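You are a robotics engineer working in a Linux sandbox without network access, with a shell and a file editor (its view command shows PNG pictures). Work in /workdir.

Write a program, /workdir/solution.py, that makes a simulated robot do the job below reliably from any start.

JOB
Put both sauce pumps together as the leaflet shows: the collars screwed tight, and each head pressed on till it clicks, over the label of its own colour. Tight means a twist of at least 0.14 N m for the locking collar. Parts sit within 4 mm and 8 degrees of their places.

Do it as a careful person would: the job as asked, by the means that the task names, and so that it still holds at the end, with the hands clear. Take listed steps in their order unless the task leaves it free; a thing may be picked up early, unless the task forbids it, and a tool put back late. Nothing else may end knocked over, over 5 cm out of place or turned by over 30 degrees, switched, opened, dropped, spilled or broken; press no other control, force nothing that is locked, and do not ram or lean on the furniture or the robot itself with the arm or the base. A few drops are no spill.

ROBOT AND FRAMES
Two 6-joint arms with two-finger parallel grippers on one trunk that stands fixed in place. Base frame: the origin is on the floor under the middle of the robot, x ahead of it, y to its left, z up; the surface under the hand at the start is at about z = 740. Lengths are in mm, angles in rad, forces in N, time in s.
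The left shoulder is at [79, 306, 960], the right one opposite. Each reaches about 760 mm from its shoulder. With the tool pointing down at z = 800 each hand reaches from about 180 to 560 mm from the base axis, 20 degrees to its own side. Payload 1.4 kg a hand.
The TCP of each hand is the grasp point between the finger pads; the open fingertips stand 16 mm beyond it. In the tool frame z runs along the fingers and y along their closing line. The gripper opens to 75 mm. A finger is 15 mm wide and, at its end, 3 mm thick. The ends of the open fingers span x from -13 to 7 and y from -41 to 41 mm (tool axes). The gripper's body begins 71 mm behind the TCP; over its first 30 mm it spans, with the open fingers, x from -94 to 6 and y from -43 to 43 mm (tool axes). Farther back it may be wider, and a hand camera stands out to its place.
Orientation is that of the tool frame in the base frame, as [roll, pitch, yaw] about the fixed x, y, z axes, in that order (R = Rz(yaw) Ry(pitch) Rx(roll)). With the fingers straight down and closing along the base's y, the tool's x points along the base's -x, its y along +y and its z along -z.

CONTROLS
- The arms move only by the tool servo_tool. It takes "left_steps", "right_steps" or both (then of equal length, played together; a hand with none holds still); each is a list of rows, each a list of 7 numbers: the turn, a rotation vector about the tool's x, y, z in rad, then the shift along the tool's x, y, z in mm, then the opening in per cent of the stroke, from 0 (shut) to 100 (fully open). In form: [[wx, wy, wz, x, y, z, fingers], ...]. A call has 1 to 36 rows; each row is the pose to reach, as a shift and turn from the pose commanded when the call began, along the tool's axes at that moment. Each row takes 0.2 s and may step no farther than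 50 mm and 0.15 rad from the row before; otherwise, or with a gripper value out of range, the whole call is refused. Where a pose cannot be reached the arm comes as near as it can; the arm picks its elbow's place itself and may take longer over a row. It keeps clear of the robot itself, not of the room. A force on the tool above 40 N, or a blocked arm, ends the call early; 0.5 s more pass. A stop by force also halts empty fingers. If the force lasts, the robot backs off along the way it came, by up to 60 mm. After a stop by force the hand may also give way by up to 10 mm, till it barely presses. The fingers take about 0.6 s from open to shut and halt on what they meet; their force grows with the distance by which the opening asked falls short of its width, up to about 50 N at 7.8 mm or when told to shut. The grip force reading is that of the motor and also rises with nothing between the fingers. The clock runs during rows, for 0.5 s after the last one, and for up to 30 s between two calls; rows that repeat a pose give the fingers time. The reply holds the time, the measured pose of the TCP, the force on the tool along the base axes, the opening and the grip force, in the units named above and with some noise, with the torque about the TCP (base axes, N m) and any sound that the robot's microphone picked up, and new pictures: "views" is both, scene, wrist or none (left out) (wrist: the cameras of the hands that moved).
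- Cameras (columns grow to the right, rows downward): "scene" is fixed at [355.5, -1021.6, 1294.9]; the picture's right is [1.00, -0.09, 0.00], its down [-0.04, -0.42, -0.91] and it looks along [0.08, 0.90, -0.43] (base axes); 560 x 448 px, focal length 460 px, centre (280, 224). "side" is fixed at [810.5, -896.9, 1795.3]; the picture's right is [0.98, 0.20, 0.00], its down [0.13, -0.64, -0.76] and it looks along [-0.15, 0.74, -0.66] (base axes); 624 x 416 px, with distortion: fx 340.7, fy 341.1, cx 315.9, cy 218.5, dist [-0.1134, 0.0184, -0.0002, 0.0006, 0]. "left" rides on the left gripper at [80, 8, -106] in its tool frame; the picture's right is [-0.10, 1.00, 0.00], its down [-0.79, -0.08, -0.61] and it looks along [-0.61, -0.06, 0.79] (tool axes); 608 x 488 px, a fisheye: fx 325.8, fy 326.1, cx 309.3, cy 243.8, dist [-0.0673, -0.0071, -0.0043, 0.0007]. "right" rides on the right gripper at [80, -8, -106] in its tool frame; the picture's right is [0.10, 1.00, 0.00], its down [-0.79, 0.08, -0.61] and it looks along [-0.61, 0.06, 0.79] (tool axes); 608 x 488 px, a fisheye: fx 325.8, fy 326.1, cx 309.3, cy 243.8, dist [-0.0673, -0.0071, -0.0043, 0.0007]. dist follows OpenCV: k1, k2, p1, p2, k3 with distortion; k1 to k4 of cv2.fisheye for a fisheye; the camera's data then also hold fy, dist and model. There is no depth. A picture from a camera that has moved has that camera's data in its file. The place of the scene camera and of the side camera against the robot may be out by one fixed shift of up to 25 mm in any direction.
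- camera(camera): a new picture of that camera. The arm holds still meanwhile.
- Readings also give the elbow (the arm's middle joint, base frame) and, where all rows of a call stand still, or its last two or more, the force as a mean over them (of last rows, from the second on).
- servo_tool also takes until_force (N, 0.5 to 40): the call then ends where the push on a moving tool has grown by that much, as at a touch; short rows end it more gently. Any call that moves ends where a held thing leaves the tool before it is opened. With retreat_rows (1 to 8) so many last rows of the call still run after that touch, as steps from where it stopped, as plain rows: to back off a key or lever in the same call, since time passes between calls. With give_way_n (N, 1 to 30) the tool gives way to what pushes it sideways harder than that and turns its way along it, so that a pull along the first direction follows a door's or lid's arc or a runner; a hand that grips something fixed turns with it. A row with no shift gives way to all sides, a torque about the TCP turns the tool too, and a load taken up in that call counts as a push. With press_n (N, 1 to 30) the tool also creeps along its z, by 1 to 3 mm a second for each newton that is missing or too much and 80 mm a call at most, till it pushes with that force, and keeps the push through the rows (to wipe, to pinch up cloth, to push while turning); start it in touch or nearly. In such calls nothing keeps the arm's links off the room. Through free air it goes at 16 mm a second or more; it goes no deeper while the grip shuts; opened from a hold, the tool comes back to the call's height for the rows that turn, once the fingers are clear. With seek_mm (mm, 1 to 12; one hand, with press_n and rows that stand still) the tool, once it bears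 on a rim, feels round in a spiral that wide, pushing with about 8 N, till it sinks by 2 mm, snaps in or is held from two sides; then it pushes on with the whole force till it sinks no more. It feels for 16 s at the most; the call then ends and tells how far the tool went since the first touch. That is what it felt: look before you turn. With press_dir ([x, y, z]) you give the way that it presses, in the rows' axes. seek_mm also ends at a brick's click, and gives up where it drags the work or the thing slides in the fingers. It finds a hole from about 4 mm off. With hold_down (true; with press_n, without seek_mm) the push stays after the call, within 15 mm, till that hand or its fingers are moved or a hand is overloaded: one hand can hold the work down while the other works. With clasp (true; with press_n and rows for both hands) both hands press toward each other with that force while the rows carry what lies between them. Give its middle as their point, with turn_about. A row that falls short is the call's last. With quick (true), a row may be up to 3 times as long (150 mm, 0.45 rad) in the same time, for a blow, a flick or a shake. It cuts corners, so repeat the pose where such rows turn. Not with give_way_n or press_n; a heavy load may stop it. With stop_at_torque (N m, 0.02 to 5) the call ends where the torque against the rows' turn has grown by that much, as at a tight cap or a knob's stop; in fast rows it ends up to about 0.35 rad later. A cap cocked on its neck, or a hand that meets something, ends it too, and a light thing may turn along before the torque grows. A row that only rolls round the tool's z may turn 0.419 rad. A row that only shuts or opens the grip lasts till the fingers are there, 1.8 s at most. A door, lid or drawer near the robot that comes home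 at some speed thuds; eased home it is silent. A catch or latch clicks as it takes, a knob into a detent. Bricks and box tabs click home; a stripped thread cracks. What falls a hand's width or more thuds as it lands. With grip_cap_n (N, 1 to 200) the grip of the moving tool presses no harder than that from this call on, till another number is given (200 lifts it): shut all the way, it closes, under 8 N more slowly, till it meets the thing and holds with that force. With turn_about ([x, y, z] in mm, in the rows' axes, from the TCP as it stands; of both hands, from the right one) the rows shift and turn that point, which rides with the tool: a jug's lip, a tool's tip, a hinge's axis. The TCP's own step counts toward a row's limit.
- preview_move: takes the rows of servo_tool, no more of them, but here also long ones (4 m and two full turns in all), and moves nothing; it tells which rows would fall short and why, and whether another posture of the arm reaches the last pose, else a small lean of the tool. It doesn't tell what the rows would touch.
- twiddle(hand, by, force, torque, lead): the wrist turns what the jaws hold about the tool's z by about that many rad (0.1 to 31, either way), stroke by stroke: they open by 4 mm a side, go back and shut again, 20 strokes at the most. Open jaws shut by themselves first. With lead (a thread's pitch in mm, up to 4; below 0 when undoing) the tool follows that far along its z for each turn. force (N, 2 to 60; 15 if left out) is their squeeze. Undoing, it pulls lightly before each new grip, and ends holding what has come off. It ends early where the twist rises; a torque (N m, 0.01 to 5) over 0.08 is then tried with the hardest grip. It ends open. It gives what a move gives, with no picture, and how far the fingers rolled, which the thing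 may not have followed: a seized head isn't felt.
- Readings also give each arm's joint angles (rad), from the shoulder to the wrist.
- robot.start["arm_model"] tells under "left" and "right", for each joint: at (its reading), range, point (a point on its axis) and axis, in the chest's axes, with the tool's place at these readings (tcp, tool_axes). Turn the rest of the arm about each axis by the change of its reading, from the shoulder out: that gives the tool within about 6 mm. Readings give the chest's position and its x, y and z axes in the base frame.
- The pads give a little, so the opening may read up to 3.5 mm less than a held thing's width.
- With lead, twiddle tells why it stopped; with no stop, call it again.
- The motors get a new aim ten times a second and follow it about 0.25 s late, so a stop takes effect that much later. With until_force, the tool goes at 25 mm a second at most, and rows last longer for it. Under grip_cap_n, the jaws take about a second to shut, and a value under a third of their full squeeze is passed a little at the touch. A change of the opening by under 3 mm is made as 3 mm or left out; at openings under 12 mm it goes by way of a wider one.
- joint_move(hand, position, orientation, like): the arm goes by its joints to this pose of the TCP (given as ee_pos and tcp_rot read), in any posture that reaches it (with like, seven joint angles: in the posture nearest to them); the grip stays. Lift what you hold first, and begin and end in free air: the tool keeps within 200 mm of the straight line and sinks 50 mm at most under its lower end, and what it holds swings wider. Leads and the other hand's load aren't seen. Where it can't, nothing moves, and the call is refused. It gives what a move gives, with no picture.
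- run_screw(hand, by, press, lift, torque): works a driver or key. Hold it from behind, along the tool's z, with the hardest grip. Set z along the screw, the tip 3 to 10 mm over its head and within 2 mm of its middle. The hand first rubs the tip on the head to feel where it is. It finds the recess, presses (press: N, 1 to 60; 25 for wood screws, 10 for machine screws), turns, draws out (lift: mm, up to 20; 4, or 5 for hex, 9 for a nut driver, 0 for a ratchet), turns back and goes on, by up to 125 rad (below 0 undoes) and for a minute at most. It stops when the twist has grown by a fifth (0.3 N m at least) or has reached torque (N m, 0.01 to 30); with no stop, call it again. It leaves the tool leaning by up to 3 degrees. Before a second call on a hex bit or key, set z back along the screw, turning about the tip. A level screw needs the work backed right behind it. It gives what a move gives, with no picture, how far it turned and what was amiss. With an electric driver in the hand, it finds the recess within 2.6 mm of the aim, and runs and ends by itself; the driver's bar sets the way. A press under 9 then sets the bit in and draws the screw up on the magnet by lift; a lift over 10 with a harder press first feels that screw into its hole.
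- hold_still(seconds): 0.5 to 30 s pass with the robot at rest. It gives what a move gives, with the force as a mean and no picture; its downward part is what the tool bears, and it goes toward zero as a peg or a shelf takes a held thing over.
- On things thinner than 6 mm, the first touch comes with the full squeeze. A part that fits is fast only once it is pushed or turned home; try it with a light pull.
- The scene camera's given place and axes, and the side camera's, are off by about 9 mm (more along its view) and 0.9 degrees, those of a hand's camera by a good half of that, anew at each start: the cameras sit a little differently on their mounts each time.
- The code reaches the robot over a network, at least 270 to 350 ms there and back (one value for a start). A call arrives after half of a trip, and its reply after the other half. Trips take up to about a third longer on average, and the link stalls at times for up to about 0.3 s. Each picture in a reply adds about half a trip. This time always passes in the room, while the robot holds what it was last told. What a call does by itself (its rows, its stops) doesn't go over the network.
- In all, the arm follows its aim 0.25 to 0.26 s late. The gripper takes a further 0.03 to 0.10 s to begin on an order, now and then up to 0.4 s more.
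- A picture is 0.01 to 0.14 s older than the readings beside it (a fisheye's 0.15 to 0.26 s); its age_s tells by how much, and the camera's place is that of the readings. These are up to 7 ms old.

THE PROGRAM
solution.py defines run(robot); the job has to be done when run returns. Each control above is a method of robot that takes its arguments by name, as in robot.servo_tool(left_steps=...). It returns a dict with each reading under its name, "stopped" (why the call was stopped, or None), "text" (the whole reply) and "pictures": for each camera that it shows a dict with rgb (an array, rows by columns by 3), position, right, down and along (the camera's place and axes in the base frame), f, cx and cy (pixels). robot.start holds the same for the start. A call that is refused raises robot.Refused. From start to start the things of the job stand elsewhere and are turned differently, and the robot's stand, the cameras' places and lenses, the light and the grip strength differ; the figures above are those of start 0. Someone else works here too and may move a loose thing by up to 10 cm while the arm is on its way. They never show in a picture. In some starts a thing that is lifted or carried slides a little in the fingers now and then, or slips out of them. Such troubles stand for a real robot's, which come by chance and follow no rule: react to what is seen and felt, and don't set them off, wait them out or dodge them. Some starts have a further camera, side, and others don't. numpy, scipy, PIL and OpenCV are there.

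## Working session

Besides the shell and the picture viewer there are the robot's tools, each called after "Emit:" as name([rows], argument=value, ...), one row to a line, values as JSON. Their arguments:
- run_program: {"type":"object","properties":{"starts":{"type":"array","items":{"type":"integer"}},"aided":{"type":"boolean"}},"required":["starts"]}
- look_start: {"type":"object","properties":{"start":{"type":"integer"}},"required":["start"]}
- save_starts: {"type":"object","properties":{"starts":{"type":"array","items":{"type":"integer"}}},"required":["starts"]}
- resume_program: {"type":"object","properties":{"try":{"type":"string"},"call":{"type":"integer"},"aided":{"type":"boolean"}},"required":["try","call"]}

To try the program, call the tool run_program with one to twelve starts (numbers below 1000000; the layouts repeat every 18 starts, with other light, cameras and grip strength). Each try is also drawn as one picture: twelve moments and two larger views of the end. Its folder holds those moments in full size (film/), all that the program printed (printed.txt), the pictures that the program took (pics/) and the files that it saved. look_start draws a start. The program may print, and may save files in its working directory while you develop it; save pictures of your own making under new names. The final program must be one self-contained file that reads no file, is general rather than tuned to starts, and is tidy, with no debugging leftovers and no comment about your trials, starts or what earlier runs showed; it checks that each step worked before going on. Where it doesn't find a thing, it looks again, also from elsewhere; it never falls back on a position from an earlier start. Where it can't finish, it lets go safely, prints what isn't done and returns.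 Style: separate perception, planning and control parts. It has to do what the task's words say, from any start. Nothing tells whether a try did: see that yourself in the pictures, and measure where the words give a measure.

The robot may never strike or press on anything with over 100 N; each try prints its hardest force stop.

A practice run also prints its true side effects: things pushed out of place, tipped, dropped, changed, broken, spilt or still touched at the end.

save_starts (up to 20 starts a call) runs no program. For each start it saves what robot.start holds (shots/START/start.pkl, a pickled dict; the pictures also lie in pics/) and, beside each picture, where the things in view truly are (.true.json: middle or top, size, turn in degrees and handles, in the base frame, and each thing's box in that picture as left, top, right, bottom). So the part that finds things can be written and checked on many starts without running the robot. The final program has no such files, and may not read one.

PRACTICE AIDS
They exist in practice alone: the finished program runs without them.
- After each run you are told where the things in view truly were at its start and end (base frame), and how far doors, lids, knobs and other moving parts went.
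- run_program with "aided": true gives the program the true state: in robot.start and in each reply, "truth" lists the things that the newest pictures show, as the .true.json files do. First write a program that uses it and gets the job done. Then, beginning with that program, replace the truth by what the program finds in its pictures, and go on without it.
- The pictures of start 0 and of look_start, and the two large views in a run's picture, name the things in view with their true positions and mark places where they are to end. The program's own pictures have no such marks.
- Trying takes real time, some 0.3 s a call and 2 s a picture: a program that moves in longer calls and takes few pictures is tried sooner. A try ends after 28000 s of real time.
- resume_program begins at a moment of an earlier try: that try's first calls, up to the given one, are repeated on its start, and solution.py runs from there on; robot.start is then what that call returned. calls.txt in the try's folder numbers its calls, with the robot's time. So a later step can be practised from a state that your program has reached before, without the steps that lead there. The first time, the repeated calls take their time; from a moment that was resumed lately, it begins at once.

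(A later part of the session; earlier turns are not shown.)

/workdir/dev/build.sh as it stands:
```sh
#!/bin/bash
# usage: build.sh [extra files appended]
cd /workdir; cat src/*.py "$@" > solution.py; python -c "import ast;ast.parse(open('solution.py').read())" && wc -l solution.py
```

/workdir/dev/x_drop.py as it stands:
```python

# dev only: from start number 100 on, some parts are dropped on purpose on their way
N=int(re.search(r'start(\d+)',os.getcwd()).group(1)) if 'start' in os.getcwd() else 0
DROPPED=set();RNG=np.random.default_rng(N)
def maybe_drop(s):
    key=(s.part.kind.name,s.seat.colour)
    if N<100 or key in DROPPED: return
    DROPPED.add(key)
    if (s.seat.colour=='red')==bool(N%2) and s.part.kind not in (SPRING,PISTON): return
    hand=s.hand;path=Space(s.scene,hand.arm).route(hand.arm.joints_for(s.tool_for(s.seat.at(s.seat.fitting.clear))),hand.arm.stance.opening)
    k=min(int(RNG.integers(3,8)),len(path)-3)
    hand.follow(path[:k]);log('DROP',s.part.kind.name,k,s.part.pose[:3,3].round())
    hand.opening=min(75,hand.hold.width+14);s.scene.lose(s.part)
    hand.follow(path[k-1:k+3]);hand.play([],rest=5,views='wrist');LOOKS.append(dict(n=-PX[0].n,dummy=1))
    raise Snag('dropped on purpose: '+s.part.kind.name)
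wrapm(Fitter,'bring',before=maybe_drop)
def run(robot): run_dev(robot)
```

```bash
cd /workdir && cat src/g_plan.py src/h_grips.py
```

```text
# ======================================================================
# Planning: routes and lookouts
# ======================================================================

ROBOT_BODY = Bulk((solid, np.eye(4)) for solid in (block((-200, -440, 835), (150, 440, 893), 30.0),
                                                   drum(75, 893, 1750, spacing=30.0)))
TRAVEL_MARGIN = 22.0
ARM_MARGIN, SELF_MARGIN = 28.0, 12.0
LEEWAY = 0.05
# While a thing is lost, the hands stay above all that it may be.
HIGHEST_PART, HIGHEST_PUMP = 125.0, 215.0
HAND_EXTREMES = np.array([(0, 40, 16, 1), (0, -40, 16, 1), (80, 0, -106, 1), (-44, 0, -205, 1)])


class Snag(Exception):
    """A step did not go as planned."""


class OutOfReach(Snag):
    """An arm cannot get where it should."""


def outward(side):
    return 1 if side == "left" else -1


def tool_turn(azimuth, pitch, lean=0.0):
    """Fingers down, the camera behind them as seen along azimuth; pitch swings the fingers ahead."""
    return rotation(EZ * azimuth) @ rotation(-EY * pitch) @ rotation(EX * lean) @ FINGERS_DOWN


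def posture(arm, radius, bearing, z, pitch=0.0, roll=0.0, lean=0.0):
    """The joints that put the tool at a radius and bearing from the arm's base; bearings grow outward."""
    bearing, roll, lean = (angle * outward(arm.side) for angle in (bearing, roll, lean))
    position = arm.kinematics.base * (1, 1, 0) + (radius * np.cos(bearing), radius * np.sin(bearing), z)
    return arm.kinematics.solve(pose(position, tool_turn(bearing, pitch, lean) @ rotation(-EZ * roll)))


def parked(arm):
    return posture(arm, 280, 0.35, 1010, 0.15)


def survey_postures(arm, sweep):
    """Postures that show an arm's half of the table; each further sweep shows it from elsewhere."""
    return [posture(arm, *np.add(numbers, sweep * np.array([-12, 0.14, 12, 0.05, 0.2, 0]))) for numbers in (
        (265, 0.45, 975, -0.1, 0.0, 0.0), (375, 0.55, 1000, 0.15, -0.4, 0.1), (430, 0.05, 1000, 0.35, 0.3, 0.0),
        (270, -0.1, 975, -0.08, -0.3, 0.15), (330, -0.4, 1000, 0.1, 0.8, -0.2), (440, -0.55, 1000, 0.3, -0.3, 0.0),
        (400, -0.95, 1010, 0.3, 0.2, -0.1), (290, -0.9, 990, 0.0, -0.2, 0.1))]


class Space:
    """The room that one arm has to move in, with what it carries."""

    def __init__(self, scene, arm, ignored=(), with_other_arm=True, reserved=Bulk()):
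        self.arm = arm
        self.floor = TABLE + max([-6] + [HIGHEST_PUMP if thing.kind is STAND else HIGHEST_PART
                                         for thing in scene.things if thing.lost])
        self.things = scene.bulk([*ignored, *(thing for thing in scene.things if thing.holder is arm)])
        self.other_arm = Bulk(piece for other in scene.arms.values() if other is not arm and with_other_arm
                              for piece in other.bulk().pieces) + reserved
        self.load = [(solid, thing.place) for thing in scene.things if thing.holder is arm
                     for solid in thing.kind.shape.solids]
        self.far_edge = far_edge(scene)

    def clearance(self, joints, opening, enough=TRAVEL_MARGIN):
        """The least gap between the arm in that posture and all else, but no more than enough."""
        if any(np.abs(joints - barred)[1:].max() < 0.12 for barred in self.arm.barred):
            return -TRAVEL_MARGIN
        tool = self.arm.tool_at(joints)
        hand, links = self.arm.hand_bulk(tool, opening), self.arm.links_at(joints)
        body = Bulk(hand.pieces[2 * len(FINGER):] + links.pieces[1:])
        hand = hand + Bulk((solid, tool @ place) for solid, place in self.load)
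        enough = min(enough, body.lowest() - TABLE - TRAY_FLOOR, hand.lowest() - self.floor)
        if self.far_edge is not None:
            enough = min(enough, -(hand.corners() @ self.far_edge[:3]).max() - self.far_edge[3])
        enough = (hand + Bulk(links.pieces[1:])).gap(self.things, enough)
        enough = hand.gap(ROBOT_BODY + Bulk(links.pieces[:1]), enough + SELF_MARGIN) - SELF_MARGIN
        return (hand + links).gap(self.other_arm, enough + ARM_MARGIN) - ARM_MARGIN

    def raised(self, joints, rise):
        """The posture with the tool higher, and nearer the base if it has to be."""
        tool = self.arm.tool_at(joints)
        inward = unit((self.arm.kinematics.base - tool[:3, 3]) * (1, 1, 0))
        options = self.arm.joints_for(np.array([shifted(tool, EZ * rise + inward * back) for back in range(0, 260, 20)]))
        usable = self.arm.kinematics.leeway(options) > min(LEEWAY, self.arm.kinematics.leeway(joints))
        return options[usable.argmax()] if usable.any() else joints

    def route(self, goal, opening):
        """Postures from where the arm is to the goal, as clear of everything as its two ends allow."""
        if not self.arm.kinematics.leeway(goal) > -0.02:
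            raise OutOfReach(f"the {self.arm.side} arm cannot reach there")
        start = self.arm.stance.joints
        ends = [(self.arm.tool_at(joints)[:3, 3], self.clearance(joints, opening)) for joints in (start, goal)]
        ways = [[start, goal]] + [[start, self.raised(start, up), self.raised(goal, down), goal]
                                  for up, down in ((40, 40), (100, 20), (20, 100), (100, 100), (180, 180))]
        drawn_in = [np.r_[joints[0], parked(self.arm)[1:5], joints[5]] for joints in (start, goal)]
        ways += [[start, self.raised(start, rise), *drawn_in, self.raised(goal, rise), goal] for rise in (60, 160)]
        best, least = None, 12.0
        for way in ways:
            path, shortfall = through(way, 0.035), 0.0
            for joints in path[1:-1]:
                position = self.arm.tool_at(joints)[:3, 3]
                need = min(TRAVEL_MARGIN, *(gap - 2 + 0.25 * np.linalg.norm(position - end) for end, gap in ends))
                shortfall = max(shortfall, need - self.clearance(joints, opening, need))
                if shortfall >= least:
                    break
            if shortfall < least:
                best, least = path, shortfall
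            if least < 0.1:
                break
        if best is None:
            raise OutOfReach(f"the {self.arm.side} arm has no clear route")
        return best

    def lookouts(self, point, opening, worth, count, cover=Bulk(), nearest=130.0):
        """Clear postures from which the arm's camera has the point in sight past the cover, the worthiest first.

        worth rates the vectors from the point to the camera.
        """
        arm = self.arm
        offsets, tools, seen = sight_lines(arm, nearest)
        tools[:, :3, 3] += point
        joints = arm.joints_for(tools)
        usable = np.flatnonzero(arm.kinematics.leeway(joints) > 0.12)
        usable = usable[~gripper_bulk(np.eye(4), opening).hides(arm.eye[:3, 3], seen[usable], 16)]
        usable = usable[~cover.hides(point, point + offsets[usable], 7)]
        centred = unit(seen[usable] - arm.eye[:3, 3]) @ arm.eye[:3, 2]
        left, found = usable[np.argsort(-worth(offsets[usable]) * centred)], []
        for _ in range(600):
            if not len(left) or len(found) == count:
                break
            shortfall = TRAVEL_MARGIN - 4 - self.clearance(joints[left[0]], opening)
            if shortfall <= 0:
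                found.append(joints[left[0]])
                left = left[np.linalg.norm(offsets[left] - offsets[left[0]], axis=1) > 45]
            else:
                moves = np.einsum("nij,kj->nki", tools[left, :3] - tools[left[0], :3], HAND_EXTREMES)
                left = left[np.linalg.norm(moves, axis=2).max(1) > 15 + shortfall]
        return found


def sight_lines(arm, nearest):
    """Many ways for an arm's camera to face the origin: its place, the tool's pose, and the origin in the tool's frame."""
    chance, size = np.random.default_rng(1), 120000
    heights, azimuths = chance.uniform(0.1, 1.0, size), chance.uniform(-np.pi, np.pi, size)
    offsets = np.c_[np.sqrt(1 - heights ** 2)[:, None] * np.c_[np.cos(azimuths), np.sin(azimuths)], heights]
    offsets *= chance.uniform(nearest, 380, (size, 1))
    along = unit(np.c_[chance.uniform(-1.6, 1.6, (size, 2)), -np.ones(size)])
    across = unit(np.cross(along, np.c_[chance.normal(size=(size, 2)), np.zeros(size)]))
    turns = np.stack([np.cross(across, along), across, along], -1)
    seen = arm.eye[:3, 3] - np.einsum("nij,ni->nj", turns, offsets)
    arm.lens.camera = arm.eye
    facing = arm.lens.in_frame(arm.lens.project(seen), 75)
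    tools = np.tile(np.eye(4), (facing.sum(), 1, 1))
    tools[:, :3, :3], tools[:, :3, 3] = turns[facing], offsets[facing] - turns[facing] @ arm.eye[:3, 3]
    return offsets[facing], tools, seen[facing]


def through(postures, step):
    """A dense path through some postures."""
    path = [postures[0]]
    for start, end in zip(postures, postures[1:]):
        path.extend(np.linspace(start, end, 1 + max(1, int(np.ceil(np.abs(end - start).max() / step))))[1:])
    return path


def tray_corners(tray):
    return apply(tray.pose, np.c_[rounded_rectangle(*TRAY_HALF), np.zeros(4)])


def far_edge(scene):
    """The plane behind the trays, leaning back like the leaflet that stands there."""
    trays = trays_of(scene)
    if len(trays) < 2:
        return None
    away = unit(np.cross(trays[0].pose[:3, 3] - trays[1].pose[:3, 3], EZ))
    away *= np.sign(away[0])
    reach = max((tray_corners(tray) @ away).max() for tray in trays) + 90
    normal = unit(away - 0.4 * EZ)
    return np.r_[normal, -normal @ (away * reach + EZ * TABLE)]


# ======================================================================
# Planning: where each part goes
# ======================================================================

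# How a part goes in: into which thing, through a mouth how high on that one, how deep it is pushed and how much farther
# it gets later; how deep the first try aims, from what depth on it has entered, and how far short it is still home;
# from how high it is brought, with which pushes in turn, and with how much play (level, vertical, tilt, yaw) it sits.
Fitting = namedtuple("Fitting", "support mouth depth farther probe entry short clear forces play")
HEAD_FITTING = Fitting(PISTON, 88, 12, 0, 15, 1.5, 1.5, 16, (8, 12, 16, 20, 24, 27, 30, 33), (0.6, 1.0, 0.02, 0.05))
FITTINGS = {JAR: Fitting(STAND, 50, 44, 0, 8, 2.8, 3.0, 16, (3, 6, 10), (1.2, 0.6, 0.005, 0.025)),
            LID: Fitting(JAR, 105, 6, 0, 11, 1.3, 1.2, 16, (6, 12, 18), (0.3, 0.5, 0.005, 0.008)),
            BARREL: Fitting(LID, 14, 80, 0, 8, 2.8, 2.0, 16, (4, 8, 14), (0.7, 0.6, 0.007, 0.06)),
            SPRING: Fitting(BARREL, 110, 36, 68, 8, 2.8, 10, 16, (0, 2), (1.0, 1.0, 0.01, 0.01)),
            PISTON: Fitting(BARREL, 110, 44, 0, 13, 2.2, 2.0, 16, (4, 7, 11, 16), (0.7, 1.5, 0.025, 0.01)),
            COLLAR: Fitting(PISTON, 75, 36.7, 6, 8, 2.8, 2.5, 29, (3, 5, 7), (0.8, 1.5, 0.015, 0.01)),
            **{kind: HEAD_FITTING for kind in HEADS.values()}}


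class Seat:
    """A part's place: down through the mouth of its support, on the parts of the earlier seats."""

    def __init__(self, part, colour, stand, earlier):
        self.part, self.colour, self.earlier = part, colour, list(earlier)
        self.fitting, self.stack = FITTINGS[part.kind], [seat.part for seat in earlier]
        self.support = next(thing for thing in (stand, *self.stack) if thing.kind is self.fitting.support)
        self.guide = stand if part.kind.folds == 1 else self.support
        self.mouth = np.array([BAY_X[colour] * (self.support is stand), 0, self.fitting.mouth])
        self.depth, self.turn = self.fitting.depth, 0.0

    def at(self, height):
        """The part's pose with its foot so far above the mouth."""
        return upright(*(apply(self.support.pose, self.mouth) + EZ * height), yaw_of(self.guide.pose) + self.turn)

    @property
    def home(self):
        return self.at(-self.depth)

    @property
    def height(self):
        """How far the part's foot is above the mouth."""
        return self.part.pose[2, 3] - self.at(0)[2, 3]

    def halts(self):
        """Where the part may have come to rest if it slipped out over its seat."""
        return [self.at(height) for height in (0, -self.fitting.depth / 2, -self.fitting.depth, -self.depth)]

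    def go_farther(self):
        self.depth = self.fitting.depth + self.fitting.farther

    def yaw_miss(self, place):
        """How far a place is turned from the nearest turn in which the part fits."""
        folds = self.part.kind.folds
        return wrap(yaw_of(place) - yaw_of(self.home), 2 * np.pi / folds) if folds else 0.0

    def align(self, place):
        """Of the turns in which the part fits, takes the one nearest to a place."""
        self.turn += yaw_of(place) - yaw_of(self.home) - self.yaw_miss(place)

    def in_line(self, tilt):
        """Whether the part passes through the mouth; the deeper it is, the less it can be off, however it looks."""
        deep = max(-self.height, 0)
        aside = (apply(self.part.pose, EZ * min(deep, self.part.kind.height)) - self.at(0)[:3, 3])[:2]
        return not self.part.lost and np.linalg.norm(aside) < 4.5 + deep / 12 and tilt_of(self.part.pose) < tilt + deep / 600

    def has_entered(self):
        return self.in_line(0.2) and self.height < -self.fitting.entry

    def holds(self):
        """Whether the part sits as it should."""
        return (self.in_line(0.05) and -4 < self.height + self.depth < self.fitting.short + 1.5
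                and abs(self.yaw_miss(self.part.pose)) < 0.1)

    def bind(self, scene):
        """Tells the scene that the fitted part may have moved, but only within its play."""
        play = spread(*self.fitting.play)
        self.align(self.part.pose)
        scene.loosen(self.part, play / 4)
        scene.relate(self.part, self.support, self.home, play)

    def adopt(self, scene):
        """From now on the part is known by its seat."""
        self.align(self.part.pose)
        scene.put(self.part, self.home, 100 * spread(*self.fitting.play))
        self.bind(scene)
        self.part.fitted = True


def plan_seats(scene, stand):
    """All seats in the leaflet's order; of two like parts, each bay gets the one on its side."""
    pumps = []
    for colour, x in BAY_X.items():
        seats = []
        for kind in (JAR, LID, BARREL, SPRING, PISTON, COLLAR, HEADS[colour]):
            alike = [thing for thing in scene.things if thing.kind is kind]
            part = max(alike, key=lambda thing: thing.pose[1, 3] * x * np.copysign(1, stand.pose[1, 0]))
            seats.append(Seat(part, colour, stand, seats))
        pumps.append(seats)
    return [seat for pair in zip(*pumps) for seat in pair]


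# ======================================================================
# Planning: grips, and which arm takes a part where
# ======================================================================

# A way to hold a part: the fingertips' height over its foot, its width between the pads, the squeeze,
# the sides to take it from, and what it costs to use this hold.
Hold = namedtuple("Hold", "height width force azimuths cost", defaults=[0])
ALL_ROUND = tuple(np.radians(range(0, 360, 15)))
ACROSS, ALONG = (np.pi / 2, -np.pi / 2), (0, np.pi)
HOLDS = {JAR: [Hold(80, 58, 18, ACROSS)], LID: [Hold(8.5, 58, 25, ACROSS), Hold(15.5, 50, 25, ALONG, 2)],
         BARREL: [Hold(95, 26, 30, ALL_ROUND)], SPRING: [Hold(44, 17.6, 15, ALL_ROUND)],
         PISTON: [Hold(60, 12.1, 25, ALL_ROUND)], COLLAR: [Hold(3, 37.6, 30, ALL_ROUND)],
         **{kind: [Hold(6, 29.6, 45, ALL_ROUND)] for kind in HEADS.values()}}
PITCHES = np.radians([0, 10, 20, 30, 40, 50, -10, -20, -30, -40])
SPARE_OPENING, RELEASE_OPENING = 22.0, 12.0
OVER_PART, OVER_PISTON = 38.0, 65.0

# An arm's trip with a part: the grip is the tool's pose in the part's frame, the goal the part's pose at the end.
Leg = namedtuple("Leg", "arm hold grip goal cost")


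def grip_of(hold, azimuth, pitch):
    turn = tool_turn(azimuth, pitch)
    lowest = ((FINGERTIP_CORNERS - PAD) @ turn[2]).min()
    return pose(EZ * (hold.height - lowest) - turn @ PAD, turn)


@functools.lru_cache(maxsize=None)
def grips_for(kind):
    """All ways to take a part, each a hold and the tool's pose; the shut fingers stay clear of a head's spout."""
    spout = Bulk((solid, np.eye(4)) for solid in kind.shape.solids[2:] if kind in HEADS.values())
    grips = [(hold, grip_of(hold, azimuth, pitch)) for hold in HOLDS[kind] for azimuth in hold.azimuths for pitch in PITCHES]
    return [(hold, grip) for hold, grip in grips if gripper_bulk(grip, hold.width).gap(spout, 4) > 3]


def fingertips_height(tools):
    return (tools[..., 2, :3] @ FINGERTIP_CORNERS.T).min(-1) + tools[..., 2, 3]


def headroom(tool, things):
    """How far a tool must rise for its fingertips to be well over some things."""
    return max(thing.bulk().corners()[:, 2].max() for thing in things) + 12 - fingertips_height(tool)


def alike_poses(kind, place):
    """All poses in which an upright part looks the same."""
    count = kind.folds or len(ALL_ROUND)
    return np.array([place @ upright(0, 0, 0, 2 * np.pi * k / count) for k in range(count)])


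class Stop:
    """Prices tool poses at which an arm takes or leaves a part, coming from so many mm above."""

    def __init__(self, scene, arm, part, rise, spare, ignored=()):
        self.scene, self.arm, self.rise, self.spare = scene, arm, rise, spare
        self.space = Space(scene, arm, (part, *ignored), with_other_arm=False)
        self.space.load = []
        self.known = {}

    def strain(self, tools):
        """Grows as the joints near their ends; infinite beyond."""
        raised = tools.copy()
        raised[..., 2, 3] += self.rise
        joints = self.arm.joints_for(tools)
        leeway = np.minimum(self.arm.kinematics.leeway(joints), self.arm.kinematics.leeway(self.arm.joints_for(raised)))
        return np.where(leeway > LEEWAY, 0.12 / np.maximum(leeway, LEEWAY) + 0.05 * joints[..., 5] ** 2, np.inf)

    def crowding(self, tool, hold):
        """Grows as the arm nears other things; infinite where it would touch them."""
        key = tool.round(3).tobytes()
            opening = min(hold.width + self.spare, FULL_OPENING)
            gap = min(self.space.clearance(self.arm.joints_for(shifted(tool, EZ * up)), opening, 12)
                      for up in (0, min(self.rise, 30)))
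            self.known[key] = ((12 - gap) / 5) ** 2 if gap > 1 else np.inf


def best_leg(kind, place, taking, goals, leaving):
    """The cheapest way for an arm to take a part from a place to one of some goals, or None."""
    holds, grips = zip(*grips_for(kind))
    starts = place @ np.array(grips)
    starts[:, 2, 3] += np.maximum(floor_at(taking.scene, place[:3, 3]) + 2.5 - fingertips_height(starts), 0)
    grips = inverse(place) @ starts
    ends = goals @ grips[:, None]
    slants = np.arccos(np.clip(-starts[:, 2, 2], -1, 1)) ** 2 + np.arccos(np.clip(-grips[:, 2, 2], -1, 1)) ** 2
    costs = np.where(np.abs(starts[:, 2, 1]) < 0.2, 2.5 * slants + 30 * starts[:, 2, 1] ** 2, np.inf)
    costs = (costs + taking.strain(starts) + [hold.cost for hold in holds])[:, None] + leaving.strain(ends)
    best = None
    for k, g in zip(*np.unravel_index(np.argsort(costs, axis=None), costs.shape)):
        if costs[k, g] >= (best.cost if best else np.inf):
            break
        cost = costs[k, g] + taking.crowding(starts[k], holds[k])
        cost += leaving.crowding(ends[k, g], holds[k]) if cost < np.inf else 0
        if cost < (best.cost if best else np.inf):
            best = Leg(leaving.arm, holds[k], grips[k], goals[g], cost)
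    return best


def cheapest(legs):
    return min(filter(None, legs), key=lambda leg: leg.cost, default=None)


def free_spots(scene, part, count):
    """Clear, level places between and on the trays, the nearest to both arms first."""
    corners = np.vstack([tray_corners(tray) for tray in trays_of(scene)])[:, :2]
    edges = ConvexHull(corners).equations
    grid = np.mgrid[tuple(slice(low, high, 25) for low, high in zip(corners.min(0), corners.max(0)))].reshape(2, -1).T
    grid = grid[(grid @ edges[:, :2].T + edges[:, 2]).max(1) < -45]
    reach = np.max([np.linalg.norm(grid - arm.kinematics.base[:2], axis=1) for arm in scene.arms.values()], axis=0)
    others, room, spots = scene.bulk([part]), drum(55, 0, 110), []
    for x, y in grid[np.argsort(reach)]:
        spot = resting(scene, upright(x, y, 0))
        if all(np.linalg.norm((spot - other)[:2, 3]) > 40 for other in spots) and Bulk([(room, spot)]).gap(others, 1) > 0:
            spots.append(spot)
        if len(spots) == count:
            break
    return spots


def plan_leg(scene, seat):
    """The next leg on a part's way to its seat, and whether it ends there; if not, it ends at a spot to change grip."""
    part, kind, arms = seat.part, seat.part.kind, scene.arms.values()
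    taking = [Stop(scene, arm, part, OVER_PART, SPARE_OPENING) for arm in arms]
    seating = [Stop(scene, arm, part, seat.depth + seat.fitting.clear, RELEASE_OPENING, seat.stack) for arm in arms]

    def to_seat(place):
        return cheapest(best_leg(kind, place, take, alike_poses(kind, seat.home), leave)
                        for take, leave in zip(taking, seating))

    direct = to_seat(part.pose)
    best, least = direct, direct.cost if direct else np.inf
    if least > 7:
        turns = np.arange(0, 2 * np.pi / kind.folds, np.pi / 6) if kind.folds else [0]
        for spot, yaw in itertools.product(free_spots(scene, part, 6), turns):
            spot = spot @ upright(0, 0, 0, yaw)
            second = to_seat(spot)
            if second and second.cost + 3 < least:
                first = cheapest(best_leg(kind, part.pose, stop, alike_poses(kind, spot), stop) for stop in taking)
                if first and first.cost + second.cost + 2 < least:
                    best, least = first, first.cost + second.cost + 2
    if best is None:
        raise Snag(f"no grip takes the {kind.name} to its place")
    return best, best is direct


def plan_push(scene, seat):
    """How to take hold again of a part that has entered its seat."""
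    stops = (Stop(scene, arm, seat.part, OVER_PISTON, RELEASE_OPENING, seat.stack) for arm in scene.arms.values())
    leg = cheapest(best_leg(seat.part.kind, seat.part.pose, stop, seat.home[None], stop) for stop in stops)
    if leg is None:
        raise Snag(f"no grip gets at the {seat.part.kind.name} in its place")
    return leg


def plan_parking(scene, part, hold):
    """A free spot on which the arm that holds a part can stand it."""
    stop = Stop(scene, part.holder, part, OVER_PART, RELEASE_OPENING)
    goals = np.array([spot @ upright(0, 0, 0, yaw) for spot in free_spots(scene, part, 14) for yaw in ALL_ROUND])
    tools = goals.reshape(-1, 4, 4) @ inverse(part.place)
    strains = stop.strain(tools)
    for k in np.argsort(strains):
        if strains[k] < np.inf and stop.crowding(tools[k], hold) < 2:
            return goals[k]
    raise Snag(f"there is no room to put the {part.kind.name} down")


# How an arm turns a collar: the pitch of its grip, the side from which it begins, and how far it goes on clockwise.
Stroke = namedtuple("Stroke", "arm pitch azimuth sweep merit")


def plan_stroke(scene, seat):
    """The longest stroke that either arm can give a collar in one hold; the hand comes and goes at its middle."""
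    hold, step = HOLDS[COLLAR][0], np.pi / 18
    foot, best = pose(seat.part.pose[:3, 3]), None
    for pitch, arm in itertools.product(sorted(PITCHES, key=abs), scene.arms.values()):
        tools = np.array([foot @ grip_of(hold, -step * k, pitch) for k in range(36)])
        usable = arm.kinematics.leeway(arm.joints_for(tools)) > 0.1
        if best is None or usable.sum() * step - 3 * abs(pitch) > best.merit:
            stop = Stop(scene, arm, seat.part, OVER_PISTON, RELEASE_OPENING, seat.stack)
            usable[usable] = [stop.crowding(tool, hold) < 3 for tool in tools[usable]]
            steps = np.array([np.r_[np.roll(usable, -k), False].argmin() - 1 for k in range(36)])
            first, sweep = steps.argmax(), steps.max() * step
            stroke = Stroke(arm, pitch, -step * first, sweep, sweep - 3 * abs(pitch))
            middle = foot @ grip_of(hold, stroke.azimuth - sweep / 2, pitch)
            if sweep > 0.4 and stop.strain(middle) < np.inf and (best is None or stroke.merit > best.merit):
                best = stroke
    if best is None:
        raise Snag("no arm can turn the collar")
    return best
```

```bash
cd /workdir && dev/build.sh dev/x_harness.py dev/x_drop.py && free -m && df -h /workdir | tail -1 && du -sh runs && ps aux --sort=-rss | head -5
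```

```text
2814 solution.py
               total        used        free      shared  buff/cache   available
Mem:            3984         331        3702          13         150        3653
Swap:              0           0           0
/dev/vda        252G  4.8G   77G   6% /
3.1G	runs
USER       PID %CPU %MEM    VSZ   RSS TTY      STAT START   TIME COMMAND
root         1  0.2  0.3  67256 14212 ?        S<Ll 03:01   2:56 /process_api --firecracker-init --addr 0.0.0.0:2024 --max-ws-buffer-size 32768 --block-local-connections --log-vsock-port 5002 --control-vsock-port 5001 --listen-vsock-port 2024 --tcp-readiness-only --auth-required
agent     9321  0.0  0.1   7112  4196 ?        R    19:37   0:00 ps aux --sort=-rss
agent      448  0.0  0.0   6184  3712 ?        Ss   03:01   0:00 bash /dev/fd/3
```

Emit:
run_program(starts=[8,9,12,16,17,100,101,103,104], aided=true)

```text
start 8: the program ran to its end; ended at 2153 s after 840 calls; force stops 0; side effects: none; picture: runs/038_start8/film.png
truly, at the start (base frame, mm): sauce pump stand middle [386.0, 75.0, 765.0], turned -178.0 degrees; sauce jar middle [433.0, 430.0, 796.0], turned -78.0 degrees; jar lid middle [287.0, 398.0, 754.0], turned -78.0 degrees; pump barrel middle [465.0, 353.0, 799.0], turned -78.0 degrees; pump spring middle [442.0, 274.0, 774.0], turned -78.0 degrees; pump piston middle [373.0, 333.0, 788.0], turned -78.0 degrees; sauce jar middle [438.0, -345.0, 796.0], turned -90.0 degrees; jar lid middle [288.0, -345.0, 754.0], turned -90.0 degrees; pump barrel middle [398.0, -436.0, 795.0], turned 79.0 degrees; pump spring middle [413.0, -190.0, 774.0], turned -90.0 degrees; pump piston middle [358.0, -263.0, 788.0], turned -90.0 degrees; locking collar middle [353.0, 259.0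, 752.0], turned 12.0 degrees; yellow pump head middle [246.0, -245.0, 758.0], turned -90.0 degrees; locking collar middle [323.0, -195.0, 752.0], turned 0.0 degrees; red pump head middle [267.0, 292.0, 758.0], turned -78.0 degrees; right sauce pump tray middle [353.0, -275.0, 749.0], turned -90.0 degrees
truly, at the end (base frame, mm): sauce pump stand middle [386.0, 75.0, 765.0], turned -178.0 degrees; sauce jar middle [438.0, 77.0, 798.0], turned 180.0 degrees; jar lid middle [438.0, 77.0, 855.0], turned 178.0 degrees; pump barrel middle [437.0, 76.0, 834.0], turned -92.0 degrees; pump piston middle [437.0, 76.0, 889.0], turned -109.0 degrees; sauce jar middle [334.0, 74.0, 798.0], turned 0.0 degrees; jar lid middle [334.0, 74.0, 855.0], turned -2.0 degrees; pump barrel middle [335.0, 74.0, 834.0], turned 179.0 degrees; locking collar middle [437.0, 76.0, 885.0], turned 25.0 degrees; yellow pump head middle [436.0, 98.0, 936.0], turned -179.0 degrees; locking collar middle [335.0, 74.0, 885.0], turned -14.0 degrees; red pump head middle [334.0, 97.0, 935.0], turned -178.0 degrees; left sauce pump tray middle [365.0, 344.0, 749.0], turned -78.0 degrees; right sauce pump tray middle [353.0, -275.0, 749.0], turned -90.0 degrees; red staff t-shirt middle [388.0, -587.0, 784.0], its own corners (two of the hem, then the upper outer ends) [[379.0, -493.0, 744.0], [407.0, -597.0, 742.0], [258.0, -506.0, 752.0], [447.0, -517.0, 741.0]], the middle of its top edge [355.0, -698.0, 745.0], 12% lying open
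840 Both pumps are together.

start 9: the program ran to its end; ended at 2567 s after 991 calls; force stops 1, the hardest at 40 N; side effects: none; picture: runs/038_start9/film.png
truly, at the start (base frame, mm): sauce pump stand middle [375.0, 181.0, 765.0], turned 78.0 degrees; sauce jar middle [582.0, 602.0, 796.0], turned -92.0 degrees; jar lid middle [432.0, 608.0, 754.0], turned -92.0 degrees; pump barrel middle [593.0, 519.0, 799.0], turned -92.0 degrees; pump spring middle [550.0, 448.0, 774.0], turned -92.0 degrees; pump piston middle [498.0, 523.0, 788.0], turned -92.0 degrees; sauce jar middle [538.0, -245.0, 796.0], turned -90.0 degrees; jar lid middle [418.0, -247.0, 754.0], turned 113.0 degrees; pump barrel middle [534.0, -343.0, 795.0], turned -72.0 degrees; pump spring middle [513.0, -90.0, 774.0], turned -90.0 degrees; pump piston middle [458.0, -163.0, 788.0], turned -90.0 degrees; locking collar middle [460.0, 457.0, 752.0], turned -2.0 degrees; yellow pump head middle [352.0, -161.0, 758.0], turned -101.0 degrees; locking collar middle [423.0, -95.0, 752.0], turned 0.0 degrees; red pump head middle [385.0, 510.0, 758.0], turned -92.0 degrees; red staff t-shirt middle [488.0, -487.0, 784.0], its own corners (two of the hem, then the upper outer ends) [[479.0, -393.0, 744.0], [507.0, -497.0, 742.0], [358.0, -406.0, 752.0], [547.0, -417.0, 741.0]], the middle of its top edge [455.0, -598.0, 745.0], 12% lying open
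truly, at the end (base frame, mm): sauce pump stand middle [375.0, 181.0, 765.0], turned 78.0 degrees; sauce jar middle [386.0, 232.0, 798.0], turned -103.0 degrees; jar lid middle [386.0, 232.0, 855.0], turned -105.0 degrees; pump barrel middle [386.0, 231.0, 834.0], turned -104.0 degrees; pump piston middle [385.0, 231.0, 889.0], turned -136.0 degrees; sauce jar middle [365.0, 130.0, 798.0], turned -103.0 degrees; jar lid middle [365.0, 130.0, 855.0], turned -105.0 degrees; pump barrel middle [365.0, 131.0, 834.0], turned -16.0 degrees; pump piston middle [366.0, 131.0, 889.0], turned -62.0 degrees; locking collar middle [386.0, 231.0, 885.0], turned -74.0 degrees; yellow pump head middle [388.0, 127.0, 935.0], turned 79.0 degrees; locking collar middle [365.0, 131.0, 885.0], turned 29.0 degrees; red pump head middle [407.0, 226.0, 935.0], turned 78.0 degrees; red staff t-shirt middle [488.0, -487.0, 784.0], its own corners (two of the hem, then the upper outer ends) [[479.0, -393.0, 744.0], [507.0, -497.0, 742.0], [358.0, -406.0, 752.0], [547.0, -417.0, 741.0]], the middle of its top edge [455.0, -598.0, 745.0], 12% lying open; left sauce pump tray middle [492.0, 535.0, 749.0], turned -93.0 degrees; right sauce pump tray middle [453.0, -175.0, 749.0], turned -90.0 degrees
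157 Snag: a part slipped out of the right hand
280 Snag: the right arm stopped: stopped in row 2 (right hand): the force on the tool passed its limit at 40 N (the readings are from after the stop); the commanded pose is now the measured one
991 Both pumps are together.

start 12: the program ran to its end; ended at 2450 s after 913 calls; force stops 0; side effects: none; picture: runs/038_start12/film.png
truly, at the start (base frame, mm): sauce pump stand middle [353.0, 135.0, 765.0], turned 100.0 degrees; sauce jar middle [470.0, 588.0, 796.0], turned -84.0 degrees; jar lid middle [321.0, 571.0, 754.0], turned -84.0 degrees; pump barrel middle [494.0, 508.0, 799.0], turned -84.0 degrees; pump spring middle [463.0, 431.0, 774.0], turned -84.0 degrees; pump piston middle [400.0, 498.0, 788.0], turned -84.0 degrees; sauce jar middle [468.0, -248.0, 796.0], turned -41.0 degrees; jar lid middle [335.0, -228.0, 754.0], turned -14.0 degrees; pump barrel middle [502.0, -164.0, 799.0], turned -88.0 degrees; pump spring middle [460.0, -92.0, 774.0], turned -88.0 degrees; pump piston middle [407.0, -166.0, 788.0], turned -88.0 degrees; locking collar middle [373.0, 426.0, 752.0], turned 6.0 degrees; yellow pump head middle [294.0, -152.0, 758.0], turned -88.0 degrees; locking collar middle [370.0, -99.0, 752.0], turned 2.0 degrees; red pump head middle [290.0, 467.0, 758.0], turned -84.0 degrees; red staff t-shirt middle [438.0, -487.0, 784.0], its own corners (two of the hem, then the upper outer ends) [[429.0, -393.0, 744.0], [457.0, -497.0, 742.0], [308.0, -406.0, 752.0], [497.0, -417.0, 741.0]], the middle of its top edge [405.0, -598.0, 745.0], 12% lying open
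truly, at the end (base frame, mm): sauce pump stand middle [353.0, 135.0, 765.0], turned 100.0 degrees; sauce jar middle [344.0, 186.0, 798.0], turned -82.0 degrees; jar lid middle [344.0, 186.0, 855.0], turned -84.0 degrees; pump barrel middle [344.0, 185.0, 834.0], turned -173.0 degrees; pump spring middle [343.0, 185.0, 815.0], turned -139.0 degrees; pump piston middle [344.0, 185.0, 889.0], turned -141.0 degrees; sauce jar middle [362.0, 84.0, 798.0], turned -82.0 degrees; jar lid middle [362.0, 84.0, 855.0], turned -83.0 degrees; pump barrel middle [361.0, 83.0, 834.0], turned -84.0 degrees; pump spring middle [362.0, 82.0, 815.0], turned -69.0 degrees; pump piston middle [361.0, 83.0, 889.0], turned -54.0 degrees; locking collar middle [344.0, 185.0, 885.0], turned -78.0 degrees; yellow pump head middle [383.0, 87.0, 935.0], turned 100.0 degrees; locking collar middle [361.0, 83.0, 885.0], turned 11.0 degrees; red pump head middle [366.0, 189.0, 935.0], turned 100.0 degrees; red staff t-shirt middle [438.0, -487.0, 784.0], its own corners (two of the hem, then the upper outer ends) [[429.0, -393.0, 744.0], [457.0, -497.0, 742.0], [308.0, -406.0, 752.0], [497.0, -417.0, 741.0]], the middle of its top edge [405.0, -598.0, 745.0], 12% lying open
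281 Snag: a part slipped out of the left hand
913 Both pumps are together.

start 16: the program ran to its end; ended at 2234 s after 865 calls; force stops 0; side effects: none; picture: runs/038_start16/film.png
truly, at the start (base frame, mm): sauce pump stand middle [394.0, 83.0, 765.0], turned -160.0 degrees; sauce jar middle [557.0, 519.0, 796.0], turned -84.0 degrees; jar lid middle [408.0, 502.0, 754.0], turned -84.0 degrees; pump barrel middle [581.0, 439.0, 799.0], turned -84.0 degrees; pump spring middle [550.0, 362.0, 774.0], turned -84.0 degrees; pump piston middle [487.0, 429.0, 788.0], turned -84.0 degrees; sauce jar middle [379.0, -428.0, 792.0], turned -107.0 degrees; jar lid middle [416.0, -320.0, 754.0], turned -116.0 degrees; pump barrel middle [556.0, -334.0, 799.0], turned -32.0 degrees; pump spring middle [537.0, -210.0, 774.0], turned -104.0 degrees; pump piston middle [467.0, -268.0, 788.0], turned -104.0 degrees; locking collar middle [460.0, 357.0, 752.0], turned 6.0 degrees; yellow pump head middle [362.0, -224.0, 758.0], turned -104.0 degrees; locking collar middle [449.0, -194.0, 752.0], turned -14.0 degrees; red pump head middle [377.0, 398.0, 758.0], turned -84.0 degrees; left sauce pump tray middle [481.0, 440.0, 749.0], turned -84.0 degrees
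truly, at the end (base frame, mm): sauce pump stand middle [394.0, 83.0, 765.0], turned -161.0 degrees; sauce jar middle [443.0, 100.0, 798.0], turned -162.0 degrees; jar lid middle [443.0, 100.0, 855.0], turned -164.0 degrees; pump barrel middle [444.0, 100.0, 834.0], turned -163.0 degrees; pump piston middle [444.0, 100.0, 889.0], turned -133.0 degrees; sauce jar middle [345.0, 66.0, 798.0], turned 18.0 degrees; jar lid middle [345.0, 66.0, 855.0], turned -164.0 degrees; pump barrel middle [344.0, 64.0, 834.0], turned 16.0 degrees; pump piston middle [344.0, 65.0, 889.0], turned -58.0 degrees; locking collar middle [444.0, 100.0, 885.0], turned -85.0 degrees; yellow pump head middle [437.0, 121.0, 935.0], turned -161.0 degrees; locking collar middle [344.0, 64.0, 885.0], turned -13.0 degrees; red pump head middle [337.0, 86.0, 935.0], turned -161.0 degrees; left sauce pump tray middle [480.0, 440.0, 749.0], turned -84.0 degrees; right sauce pump tray middle [459.0, -278.0, 749.0], turned -104.0 degrees; red staff t-shirt middle [488.0, -587.0, 784.0], its own corners (two of the hem, then the upper outer ends) [[479.0, -493.0, 744.0], [507.0, -597.0, 742.0], [358.0, -506.0, 752.0], [547.0, -517.0, 741.0]], the middle of its top edge [455.0, -698.0, 745.0], 12% lying open
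126 Snag: the lid is not where it was
865 Both pumps are together.

start 17: the program ran to its end; ended at 2160 s after 856 calls; force stops 0; side effects: none; picture: runs/038_start17/film.png
truly, at the start (base frame, mm): sauce pump stand middle [359.0, 62.0, 765.0], turned 54.0 degrees; sauce jar middle [516.0, 472.0, 796.0], turned -94.0 degrees; jar lid middle [367.0, 482.0, 754.0], turned -94.0 degrees; pump barrel middle [526.0, 390.0, 799.0], turned -94.0 degrees; pump spring middle [481.0, 319.0, 774.0], turned -94.0 degrees; pump piston middle [431.0, 396.0, 788.0], turned -94.0 degrees; sauce jar middle [513.0, -335.0, 796.0], turned -147.0 degrees; jar lid middle [358.0, -342.0, 754.0], turned -81.0 degrees; pump barrel middle [391.0, -443.0, 795.0], turned 27.0 degrees; pump spring middle [463.0, -190.0, 774.0], turned -90.0 degrees; pump piston middle [408.0, -263.0, 788.0], turned -90.0 degrees; locking collar middle [392.0, 330.0, 752.0], turned -4.0 degrees; yellow pump head middle [296.0, -245.0, 758.0], turned -90.0 degrees; locking collar middle [373.0, -195.0, 752.0], turned 0.0 degrees; red pump head middle [318.0, 385.0, 758.0], turned -94.0 degrees; right sauce pump tray middle [403.0, -275.0, 749.0], turned -90.0 degrees
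truly, at the end (base frame, mm): sauce pump stand middle [359.0, 62.0, 765.0], turned 54.0 degrees; sauce jar middle [390.0, 104.0, 798.0], turned -128.0 degrees; jar lid middle [390.0, 104.0, 855.0], turned -130.0 degrees; pump barrel middle [389.0, 103.0, 834.0], turned -129.0 degrees; pump spring middle [389.0, 104.0, 815.0], turned -148.0 degrees; pump piston middle [390.0, 103.0, 889.0], turned -148.0 degrees; sauce jar middle [329.0, 20.0, 798.0], turned -128.0 degrees; jar lid middle [329.0, 20.0, 855.0], turned -130.0 degrees; pump barrel middle [329.0, 18.0, 834.0], turned 141.0 degrees; pump spring middle [328.0, 19.0, 815.0], turned -54.0 degrees; pump piston middle [330.0, 18.0, 889.0], turned -53.0 degrees; locking collar middle [389.0, 103.0, 885.0], turned -91.0 degrees; yellow pump head middle [348.0, 5.0, 934.0], turned 54.0 degrees; locking collar middle [329.0, 18.0, 885.0], turned -8.0 degrees; red pump head middle [407.0, 90.0, 935.0], turned 54.0 degrees; left sauce pump tray middle [427.0, 408.0, 749.0], turned -94.0 degrees
856 Both pumps are together.

start 100: the program ran to its end; ended at 1562 s after 501 calls; force stops 0; side effects: none; picture: runs/038_start100/film.png
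truly, at the start (base frame, mm): sauce pump stand middle [471.0, 129.0, 765.0], turned 38.0 degrees; sauce jar middle [589.0, 493.0, 796.0], turned -94.0 degrees; jar lid middle [440.0, 504.0, 754.0], turned -94.0 degrees; pump barrel middle [598.0, 410.0, 799.0], turned -94.0 degrees; pump spring middle [553.0, 340.0, 774.0], turned -94.0 degrees; pump piston middle [503.0, 417.0, 788.0], turned -94.0 degrees; sauce jar middle [556.0, -306.0, 796.0], turned 76.0 degrees; jar lid middle [382.0, -291.0, 754.0], turned -173.0 degrees; pump barrel middle [583.0, -385.0, 795.0], turned 180.0 degrees; pump spring middle [563.0, -140.0, 774.0], turned -90.0 degrees; pump piston middle [508.0, -213.0, 788.0], turned -90.0 degrees; locking collar middle [463.0, 352.0, 752.0], turned -4.0 degrees; yellow pump head middle [396.0, -195.0, 758.0], turned -90.0 degrees; locking collar middle [473.0, -145.0, 752.0], turned 0.0 degrees; red pump head middle [390.0, 408.0, 758.0], turned -94.0 degrees; left sauce pump tray middle [499.0, 430.0, 749.0], turned -94.0 degrees
truly, at the end (base frame, mm): sauce pump stand middle [471.0, 129.0, 765.0], turned 38.0 degrees; sauce jar middle [511.0, 161.0, 798.0], turned -142.0 degrees; jar lid middle [511.0, 161.0, 855.0], turned -142.0 degrees; pump barrel middle [661.0, 414.0, 767.0], turned -87.0 degrees; pump piston middle [503.0, 417.0, 788.0], turned -94.0 degrees; sauce jar middle [431.0, 99.0, 798.0], turned 38.0 degrees; jar lid middle [431.0, 99.0, 855.0], turned -142.0 degrees; pump barrel middle [430.0, 98.0, 834.0], turned -52.0 degrees; pump spring middle [563.0, -140.0, 774.0], turned -90.0 degrees; pump piston middle [508.0, -213.0, 788.0], turned -90.0 degrees; locking collar middle [463.0, 352.0, 752.0], turned -4.0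 degrees; yellow pump head middle [396.0, -195.0, 758.0], turned -90.0 degrees; locking collar middle [473.0, -145.0, 752.0], turned 0.0 degrees; red pump head middle [390.0, 408.0, 758.0], turned -94.0 degrees; left sauce pump tray middle [499.0, 430.0, 749.0], turned -94.0 degrees; red staff t-shirt middle [538.0, -537.0, 784.0], its own corners (two of the hem, then the upper outer ends) [[529.0, -443.0, 744.0], [557.0, -547.0, 742.0], [408.0, -456.0, 752.0], [597.0, -467.0, 741.0]], the middle of its top edge [505.0, -648.0, 745.0], 12% lying open
111 Snag: the jar does not sit right
122 Snag: the jar is not where it was
168 Snag: dropped on purpose: jar
195 Snag: the left arm has no clear route
300 Snag: dropped on purpose: lid
406 Snag: dropped on purpose: barrel
485 Snag: the barrel was not found
501 Snag: no grip takes the barrel to its place
501 Snag: no grip takes the barrel to its place
501 Snag: no grip takes the barrel to its place
501 Snag: no grip takes the barrel to its place
501 Giving up: 6 attempts were in vain
501 Not done: fitting the red pump's barrel; fitting the yellow pump's spring; fitting the red pump's spring; fitting the yellow pump's piston; fitting the red pump's piston; fitting the yellow pump's collar; screwing the yellow pump's collar tight; fitting the red pump's collar; screwing the red pump's collar tight; fitting the yellow pump's head; fitting the red pump's head

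start 101: the program ran to its end; ended at 2544 s after 670 calls; force stops 0; side effects: none; picture: runs/038_start101/film.png
truly, at the start (base frame, mm): sauce pump stand middle [394.0, 97.0, 765.0], turned -180.0 degrees; sauce jar middle [478.0, 440.0, 796.0], turned -81.0 degrees; jar lid middle [330.0, 415.0, 754.0], turned -81.0 degrees; pump barrel middle [507.0, 361.0, 799.0], turned -81.0 degrees; pump spring middle [479.0, 283.0, 774.0], turned -81.0 degrees; pump piston middle [413.0, 346.0, 788.0], turned -81.0 degrees; sauce jar middle [479.0, -404.0, 796.0], turned -90.0 degrees; jar lid middle [287.0, -397.0, 754.0], turned 8.0 degrees; pump barrel middle [494.0, -321.0, 799.0], turned -90.0 degrees; pump spring middle [454.0, -249.0, 774.0], turned -90.0 degrees; pump piston middle [399.0, -322.0, 788.0], turned -90.0 degrees; locking collar middle [389.0, 273.0, 752.0], turned 9.0 degrees; yellow pump head middle [287.0, -304.0, 758.0], turned -90.0 degrees; locking collar middle [364.0, -254.0, 752.0], turned 0.0 degrees; red pump head middle [305.0, 310.0, 758.0], turned -81.0 degrees; left sauce pump tray middle [406.0, 357.0, 749.0], turned -81.0 degrees
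truly, at the end (base frame, mm): sauce pump stand middle [394.0, 97.0, 765.0], turned -180.0 degrees; sauce jar middle [445.0, 99.0, 798.0], turned -180.0 degrees; jar lid middle [445.0, 99.0, 856.0], turned -179.0 degrees; pump barrel middle [520.0, 364.0, 801.0], turned -80.0 degrees; pump spring middle [479.0, 283.0, 774.0], turned -81.0 degrees; pump piston middle [413.0, 346.0, 788.0], turned -81.0 degrees; sauce jar middle [341.0, 96.0, 798.0], turned 0.0 degrees; jar lid middle [341.0, 96.0, 856.0], turned 180.0 degrees; pump barrel middle [494.0, -321.0, 799.0], turned -90.0 degrees; pump spring middle [454.0, -249.0, 774.0], turned -90.0 degrees; pump piston middle [399.0, -322.0, 788.0], turned -90.0 degrees; locking collar middle [390.0, 273.0, 752.0], turned 9.0 degrees; yellow pump head middle [287.0, -304.0, 758.0], turned -90.0 degrees; locking collar middle [364.0, -254.0, 752.0], turned 0.0 degrees; red pump head middle [305.0, 310.0, 758.0], turned -81.0 degrees; left sauce pump tray middle [406.0, 357.0, 749.0], turned -81.0 degrees
57 Snag: dropped on purpose: jar
160 Snag: dropped on purpose: lid
264 Snag: dropped on purpose: barrel
345 Snag: the barrel was not found
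424 Snag: the barrel was not found
504 Snag: the barrel was not found
587 Snag: the barrel was not found
669 Snag: the barrel was not found
669 Giving up: 6 attempts were in vain
670 Not done: fitting the yellow pump's barrel; fitting the red pump's barrel; fitting the yellow pump's spring; fitting the red pump's spring; fitting the yellow pump's piston; fitting the red pump's piston; fitting the yellow pump's collar; screwing the yellow pump's collar tight; fitting the red pump's collar; screwing the red pump's collar tight; fitting the yellow pump's head; fitting the red pump's head

start 103: the program ran to its end; ended at 788 s after 263 calls; force stops 0; side effects: none; picture: runs/038_start103/film.png
truly, at the start (base frame, mm): sauce pump stand middle [363.0, 66.0, 765.0], turned 8.0 degrees; sauce jar middle [454.0, 373.0, 796.0], turned -95.0 degrees; jar lid middle [304.0, 387.0, 754.0], turned -95.0 degrees; pump barrel middle [461.0, 290.0, 799.0], turned -95.0 degrees; pump spring middle [415.0, 221.0, 774.0], turned -95.0 degrees; pump piston middle [367.0, 299.0, 788.0], turned -95.0 degrees; sauce jar middle [412.0, -426.0, 796.0], turned 91.0 degrees; jar lid middle [248.0, -383.0, 754.0], turned -153.0 degrees; pump barrel middle [462.0, -329.0, 799.0], turned -93.0 degrees; pump spring middle [425.0, -254.0, 774.0], turned -93.0 degrees; pump piston middle [367.0, -325.0, 788.0], turned -93.0 degrees; locking collar middle [326.0, 234.0, 752.0], turned -5.0 degrees; yellow pump head middle [256.0, -302.0, 758.0], turned -93.0 degrees; locking collar middle [335.0, -255.0, 752.0], turned -3.0 degrees; red pump head middle [253.0, 291.0, 758.0], turned -95.0 degrees; right sauce pump tray middle [362.0, -336.0, 749.0], turned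 -93.0 degrees
truly, at the end (base frame, mm): sauce pump stand middle [363.0, 66.0, 765.0], turned 8.0 degrees; sauce jar middle [413.0, 74.0, 798.0], turned -172.0 degrees; jar lid middle [413.0, 74.0, 855.0], turned -172.0 degrees; pump barrel middle [461.0, 290.0, 799.0], turned -95.0 degrees; pump spring middle [415.0, 221.0, 774.0], turned -95.0 degrees; pump piston middle [367.0, 299.0, 788.0], turned -95.0 degrees; sauce jar middle [310.0, 57.0, 798.0], turned -172.0 degrees; jar lid middle [310.0, 57.0, 856.0], turned 7.0 degrees; pump barrel middle [519.0, -328.0, 767.0], turned -94.0 degrees; pump spring middle [425.0, -254.0, 774.0], turned -93.0 degrees; pump piston middle [367.0, -325.0, 788.0], turned -93.0 degrees; locking collar middle [326.0, 234.0, 752.0], turned -5.0 degrees; yellow pump head middle [256.0, -302.0, 758.0], turned -93.0 degrees; locking collar middle [335.0, -255.0, 752.0], turned -3.0 degrees; red pump head middle [253.0, 291.0, 758.0], turned -95.0 degrees; right sauce pump tray middle [361.0, -336.0, 749.0], turned -93.0 degrees
56 Snag: dropped on purpose: jar
154 Snag: dropped on purpose: lid
245 Snag: dropped on purpose: barrel
263 Snag: no grip takes the barrel to its place
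263 Snag: no grip takes the barrel to its place
263 Snag: no grip takes the barrel to its place
263 Snag: no grip takes the barrel to its place
263 Snag: no grip takes the barrel to its place
263 Giving up: 6 attempts were in vain
263 Not done: fitting the yellow pump's barrel; fitting the red pump's barrel; fitting the yellow pump's spring; fitting the red pump's spring; fitting the yellow pump's piston; fitting the red pump's piston; fitting the yellow pump's collar; screwing the yellow pump's collar tight; fitting the red pump's collar; screwing the red pump's collar tight; fitting the yellow pump's head; fitting the red pump's head

start 104: the program ran to its end; ended at 2663 s after 706 calls; force stops 0; side effects: none; picture: runs/038_start104/film.png
truly, at the start (base frame, mm): sauce pump stand middle [333.0, 34.0, 765.0], turned 113.0 degrees; sauce jar middle [505.0, 430.0, 796.0], turned -88.0 degrees; jar lid middle [355.0, 424.0, 754.0], turned -88.0 degrees; pump barrel middle [523.0, 349.0, 799.0], turned -88.0 degrees; pump spring middle [487.0, 274.0, 774.0], turned -88.0 degrees; pump piston middle [429.0, 345.0, 788.0], turned -88.0 degrees; sauce jar middle [511.0, -351.0, 796.0], turned -84.0 degrees; jar lid middle [373.0, -379.0, 754.0], turned -64.0 degrees; pump barrel middle [469.0, -275.0, 799.0], turned -77.0 degrees; pump spring middle [470.0, -199.0, 774.0], turned -84.0 degrees; pump piston middle [423.0, -277.0, 788.0], turned -84.0 degrees; locking collar middle [396.0, 276.0, 752.0], turned 2.0 degrees; yellow pump head middle [306.0, -261.0, 758.0], turned 142.0 degrees; locking collar middle [381.0, -213.0, 752.0], turned 6.0 degrees; red pump head middle [317.0, 322.0, 758.0], turned -88.0 degrees; right sauce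 pump tray middle [420.0, -290.0, 749.0], turned -84.0 degrees
truly, at the end (base frame, mm): sauce pump stand middle [333.0, 34.0, 765.0], turned 113.0 degrees; sauce jar middle [310.0, 82.0, 798.0], turned -67.0 degrees; jar lid middle [310.0, 82.0, 858.0], turned -67.0 degrees; pump barrel middle [546.0, 339.0, 799.0], turned -78.0 degrees; pump spring middle [487.0, 274.0, 774.0], turned -88.0 degrees; pump piston middle [429.0, 345.0, 788.0], turned -88.0 degrees; sauce jar middle [352.0, -15.0, 798.0], turned -67.0 degrees; jar lid middle [352.0, -15.0, 856.0], turned 114.0 degrees; pump barrel middle [351.0, -16.0, 834.0], turned -67.0 degrees; pump spring middle [470.0, -199.0, 774.0], turned -84.0 degrees; pump piston middle [423.0, -277.0, 788.0], turned -84.0 degrees; locking collar middle [397.0, 276.0, 752.0], turned 2.0 degrees; yellow pump head middle [306.0, -261.0, 758.0], turned 142.0 degrees; locking collar middle [381.0, -213.0, 752.0], turned 6.0 degrees; red pump head middle [317.0, 322.0, 758.0], turned -88.0 degrees; left sauce pump tray middle [423.0, 357.0, 749.0], turned -88.0 degrees
109 Snag: dropped on purpose: jar
203 Snag: the barrel is not where it was
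237 Snag: dropped on purpose: lid
333 Snag: dropped on purpose: barrel
409 Snag: the barrel was not found
484 Snag: the barrel was not found
557 Snag: the barrel was not found
630 Snag: the barrel was not found
705 Snag: the barrel was not found
705 Giving up: 6 attempts were in vain
706 Not done: fitting the red pump's barrel; fitting the yellow pump's spring; fitting the red pump's spring; fitting the yellow pump's piston; fitting the red pump's piston; fitting the yellow pump's collar; screwing the yellow pump's collar tight; fitting the red pump's collar; screwing the red pump's collar tight; fitting the yellow pump's head; fitting the red pump's head
```

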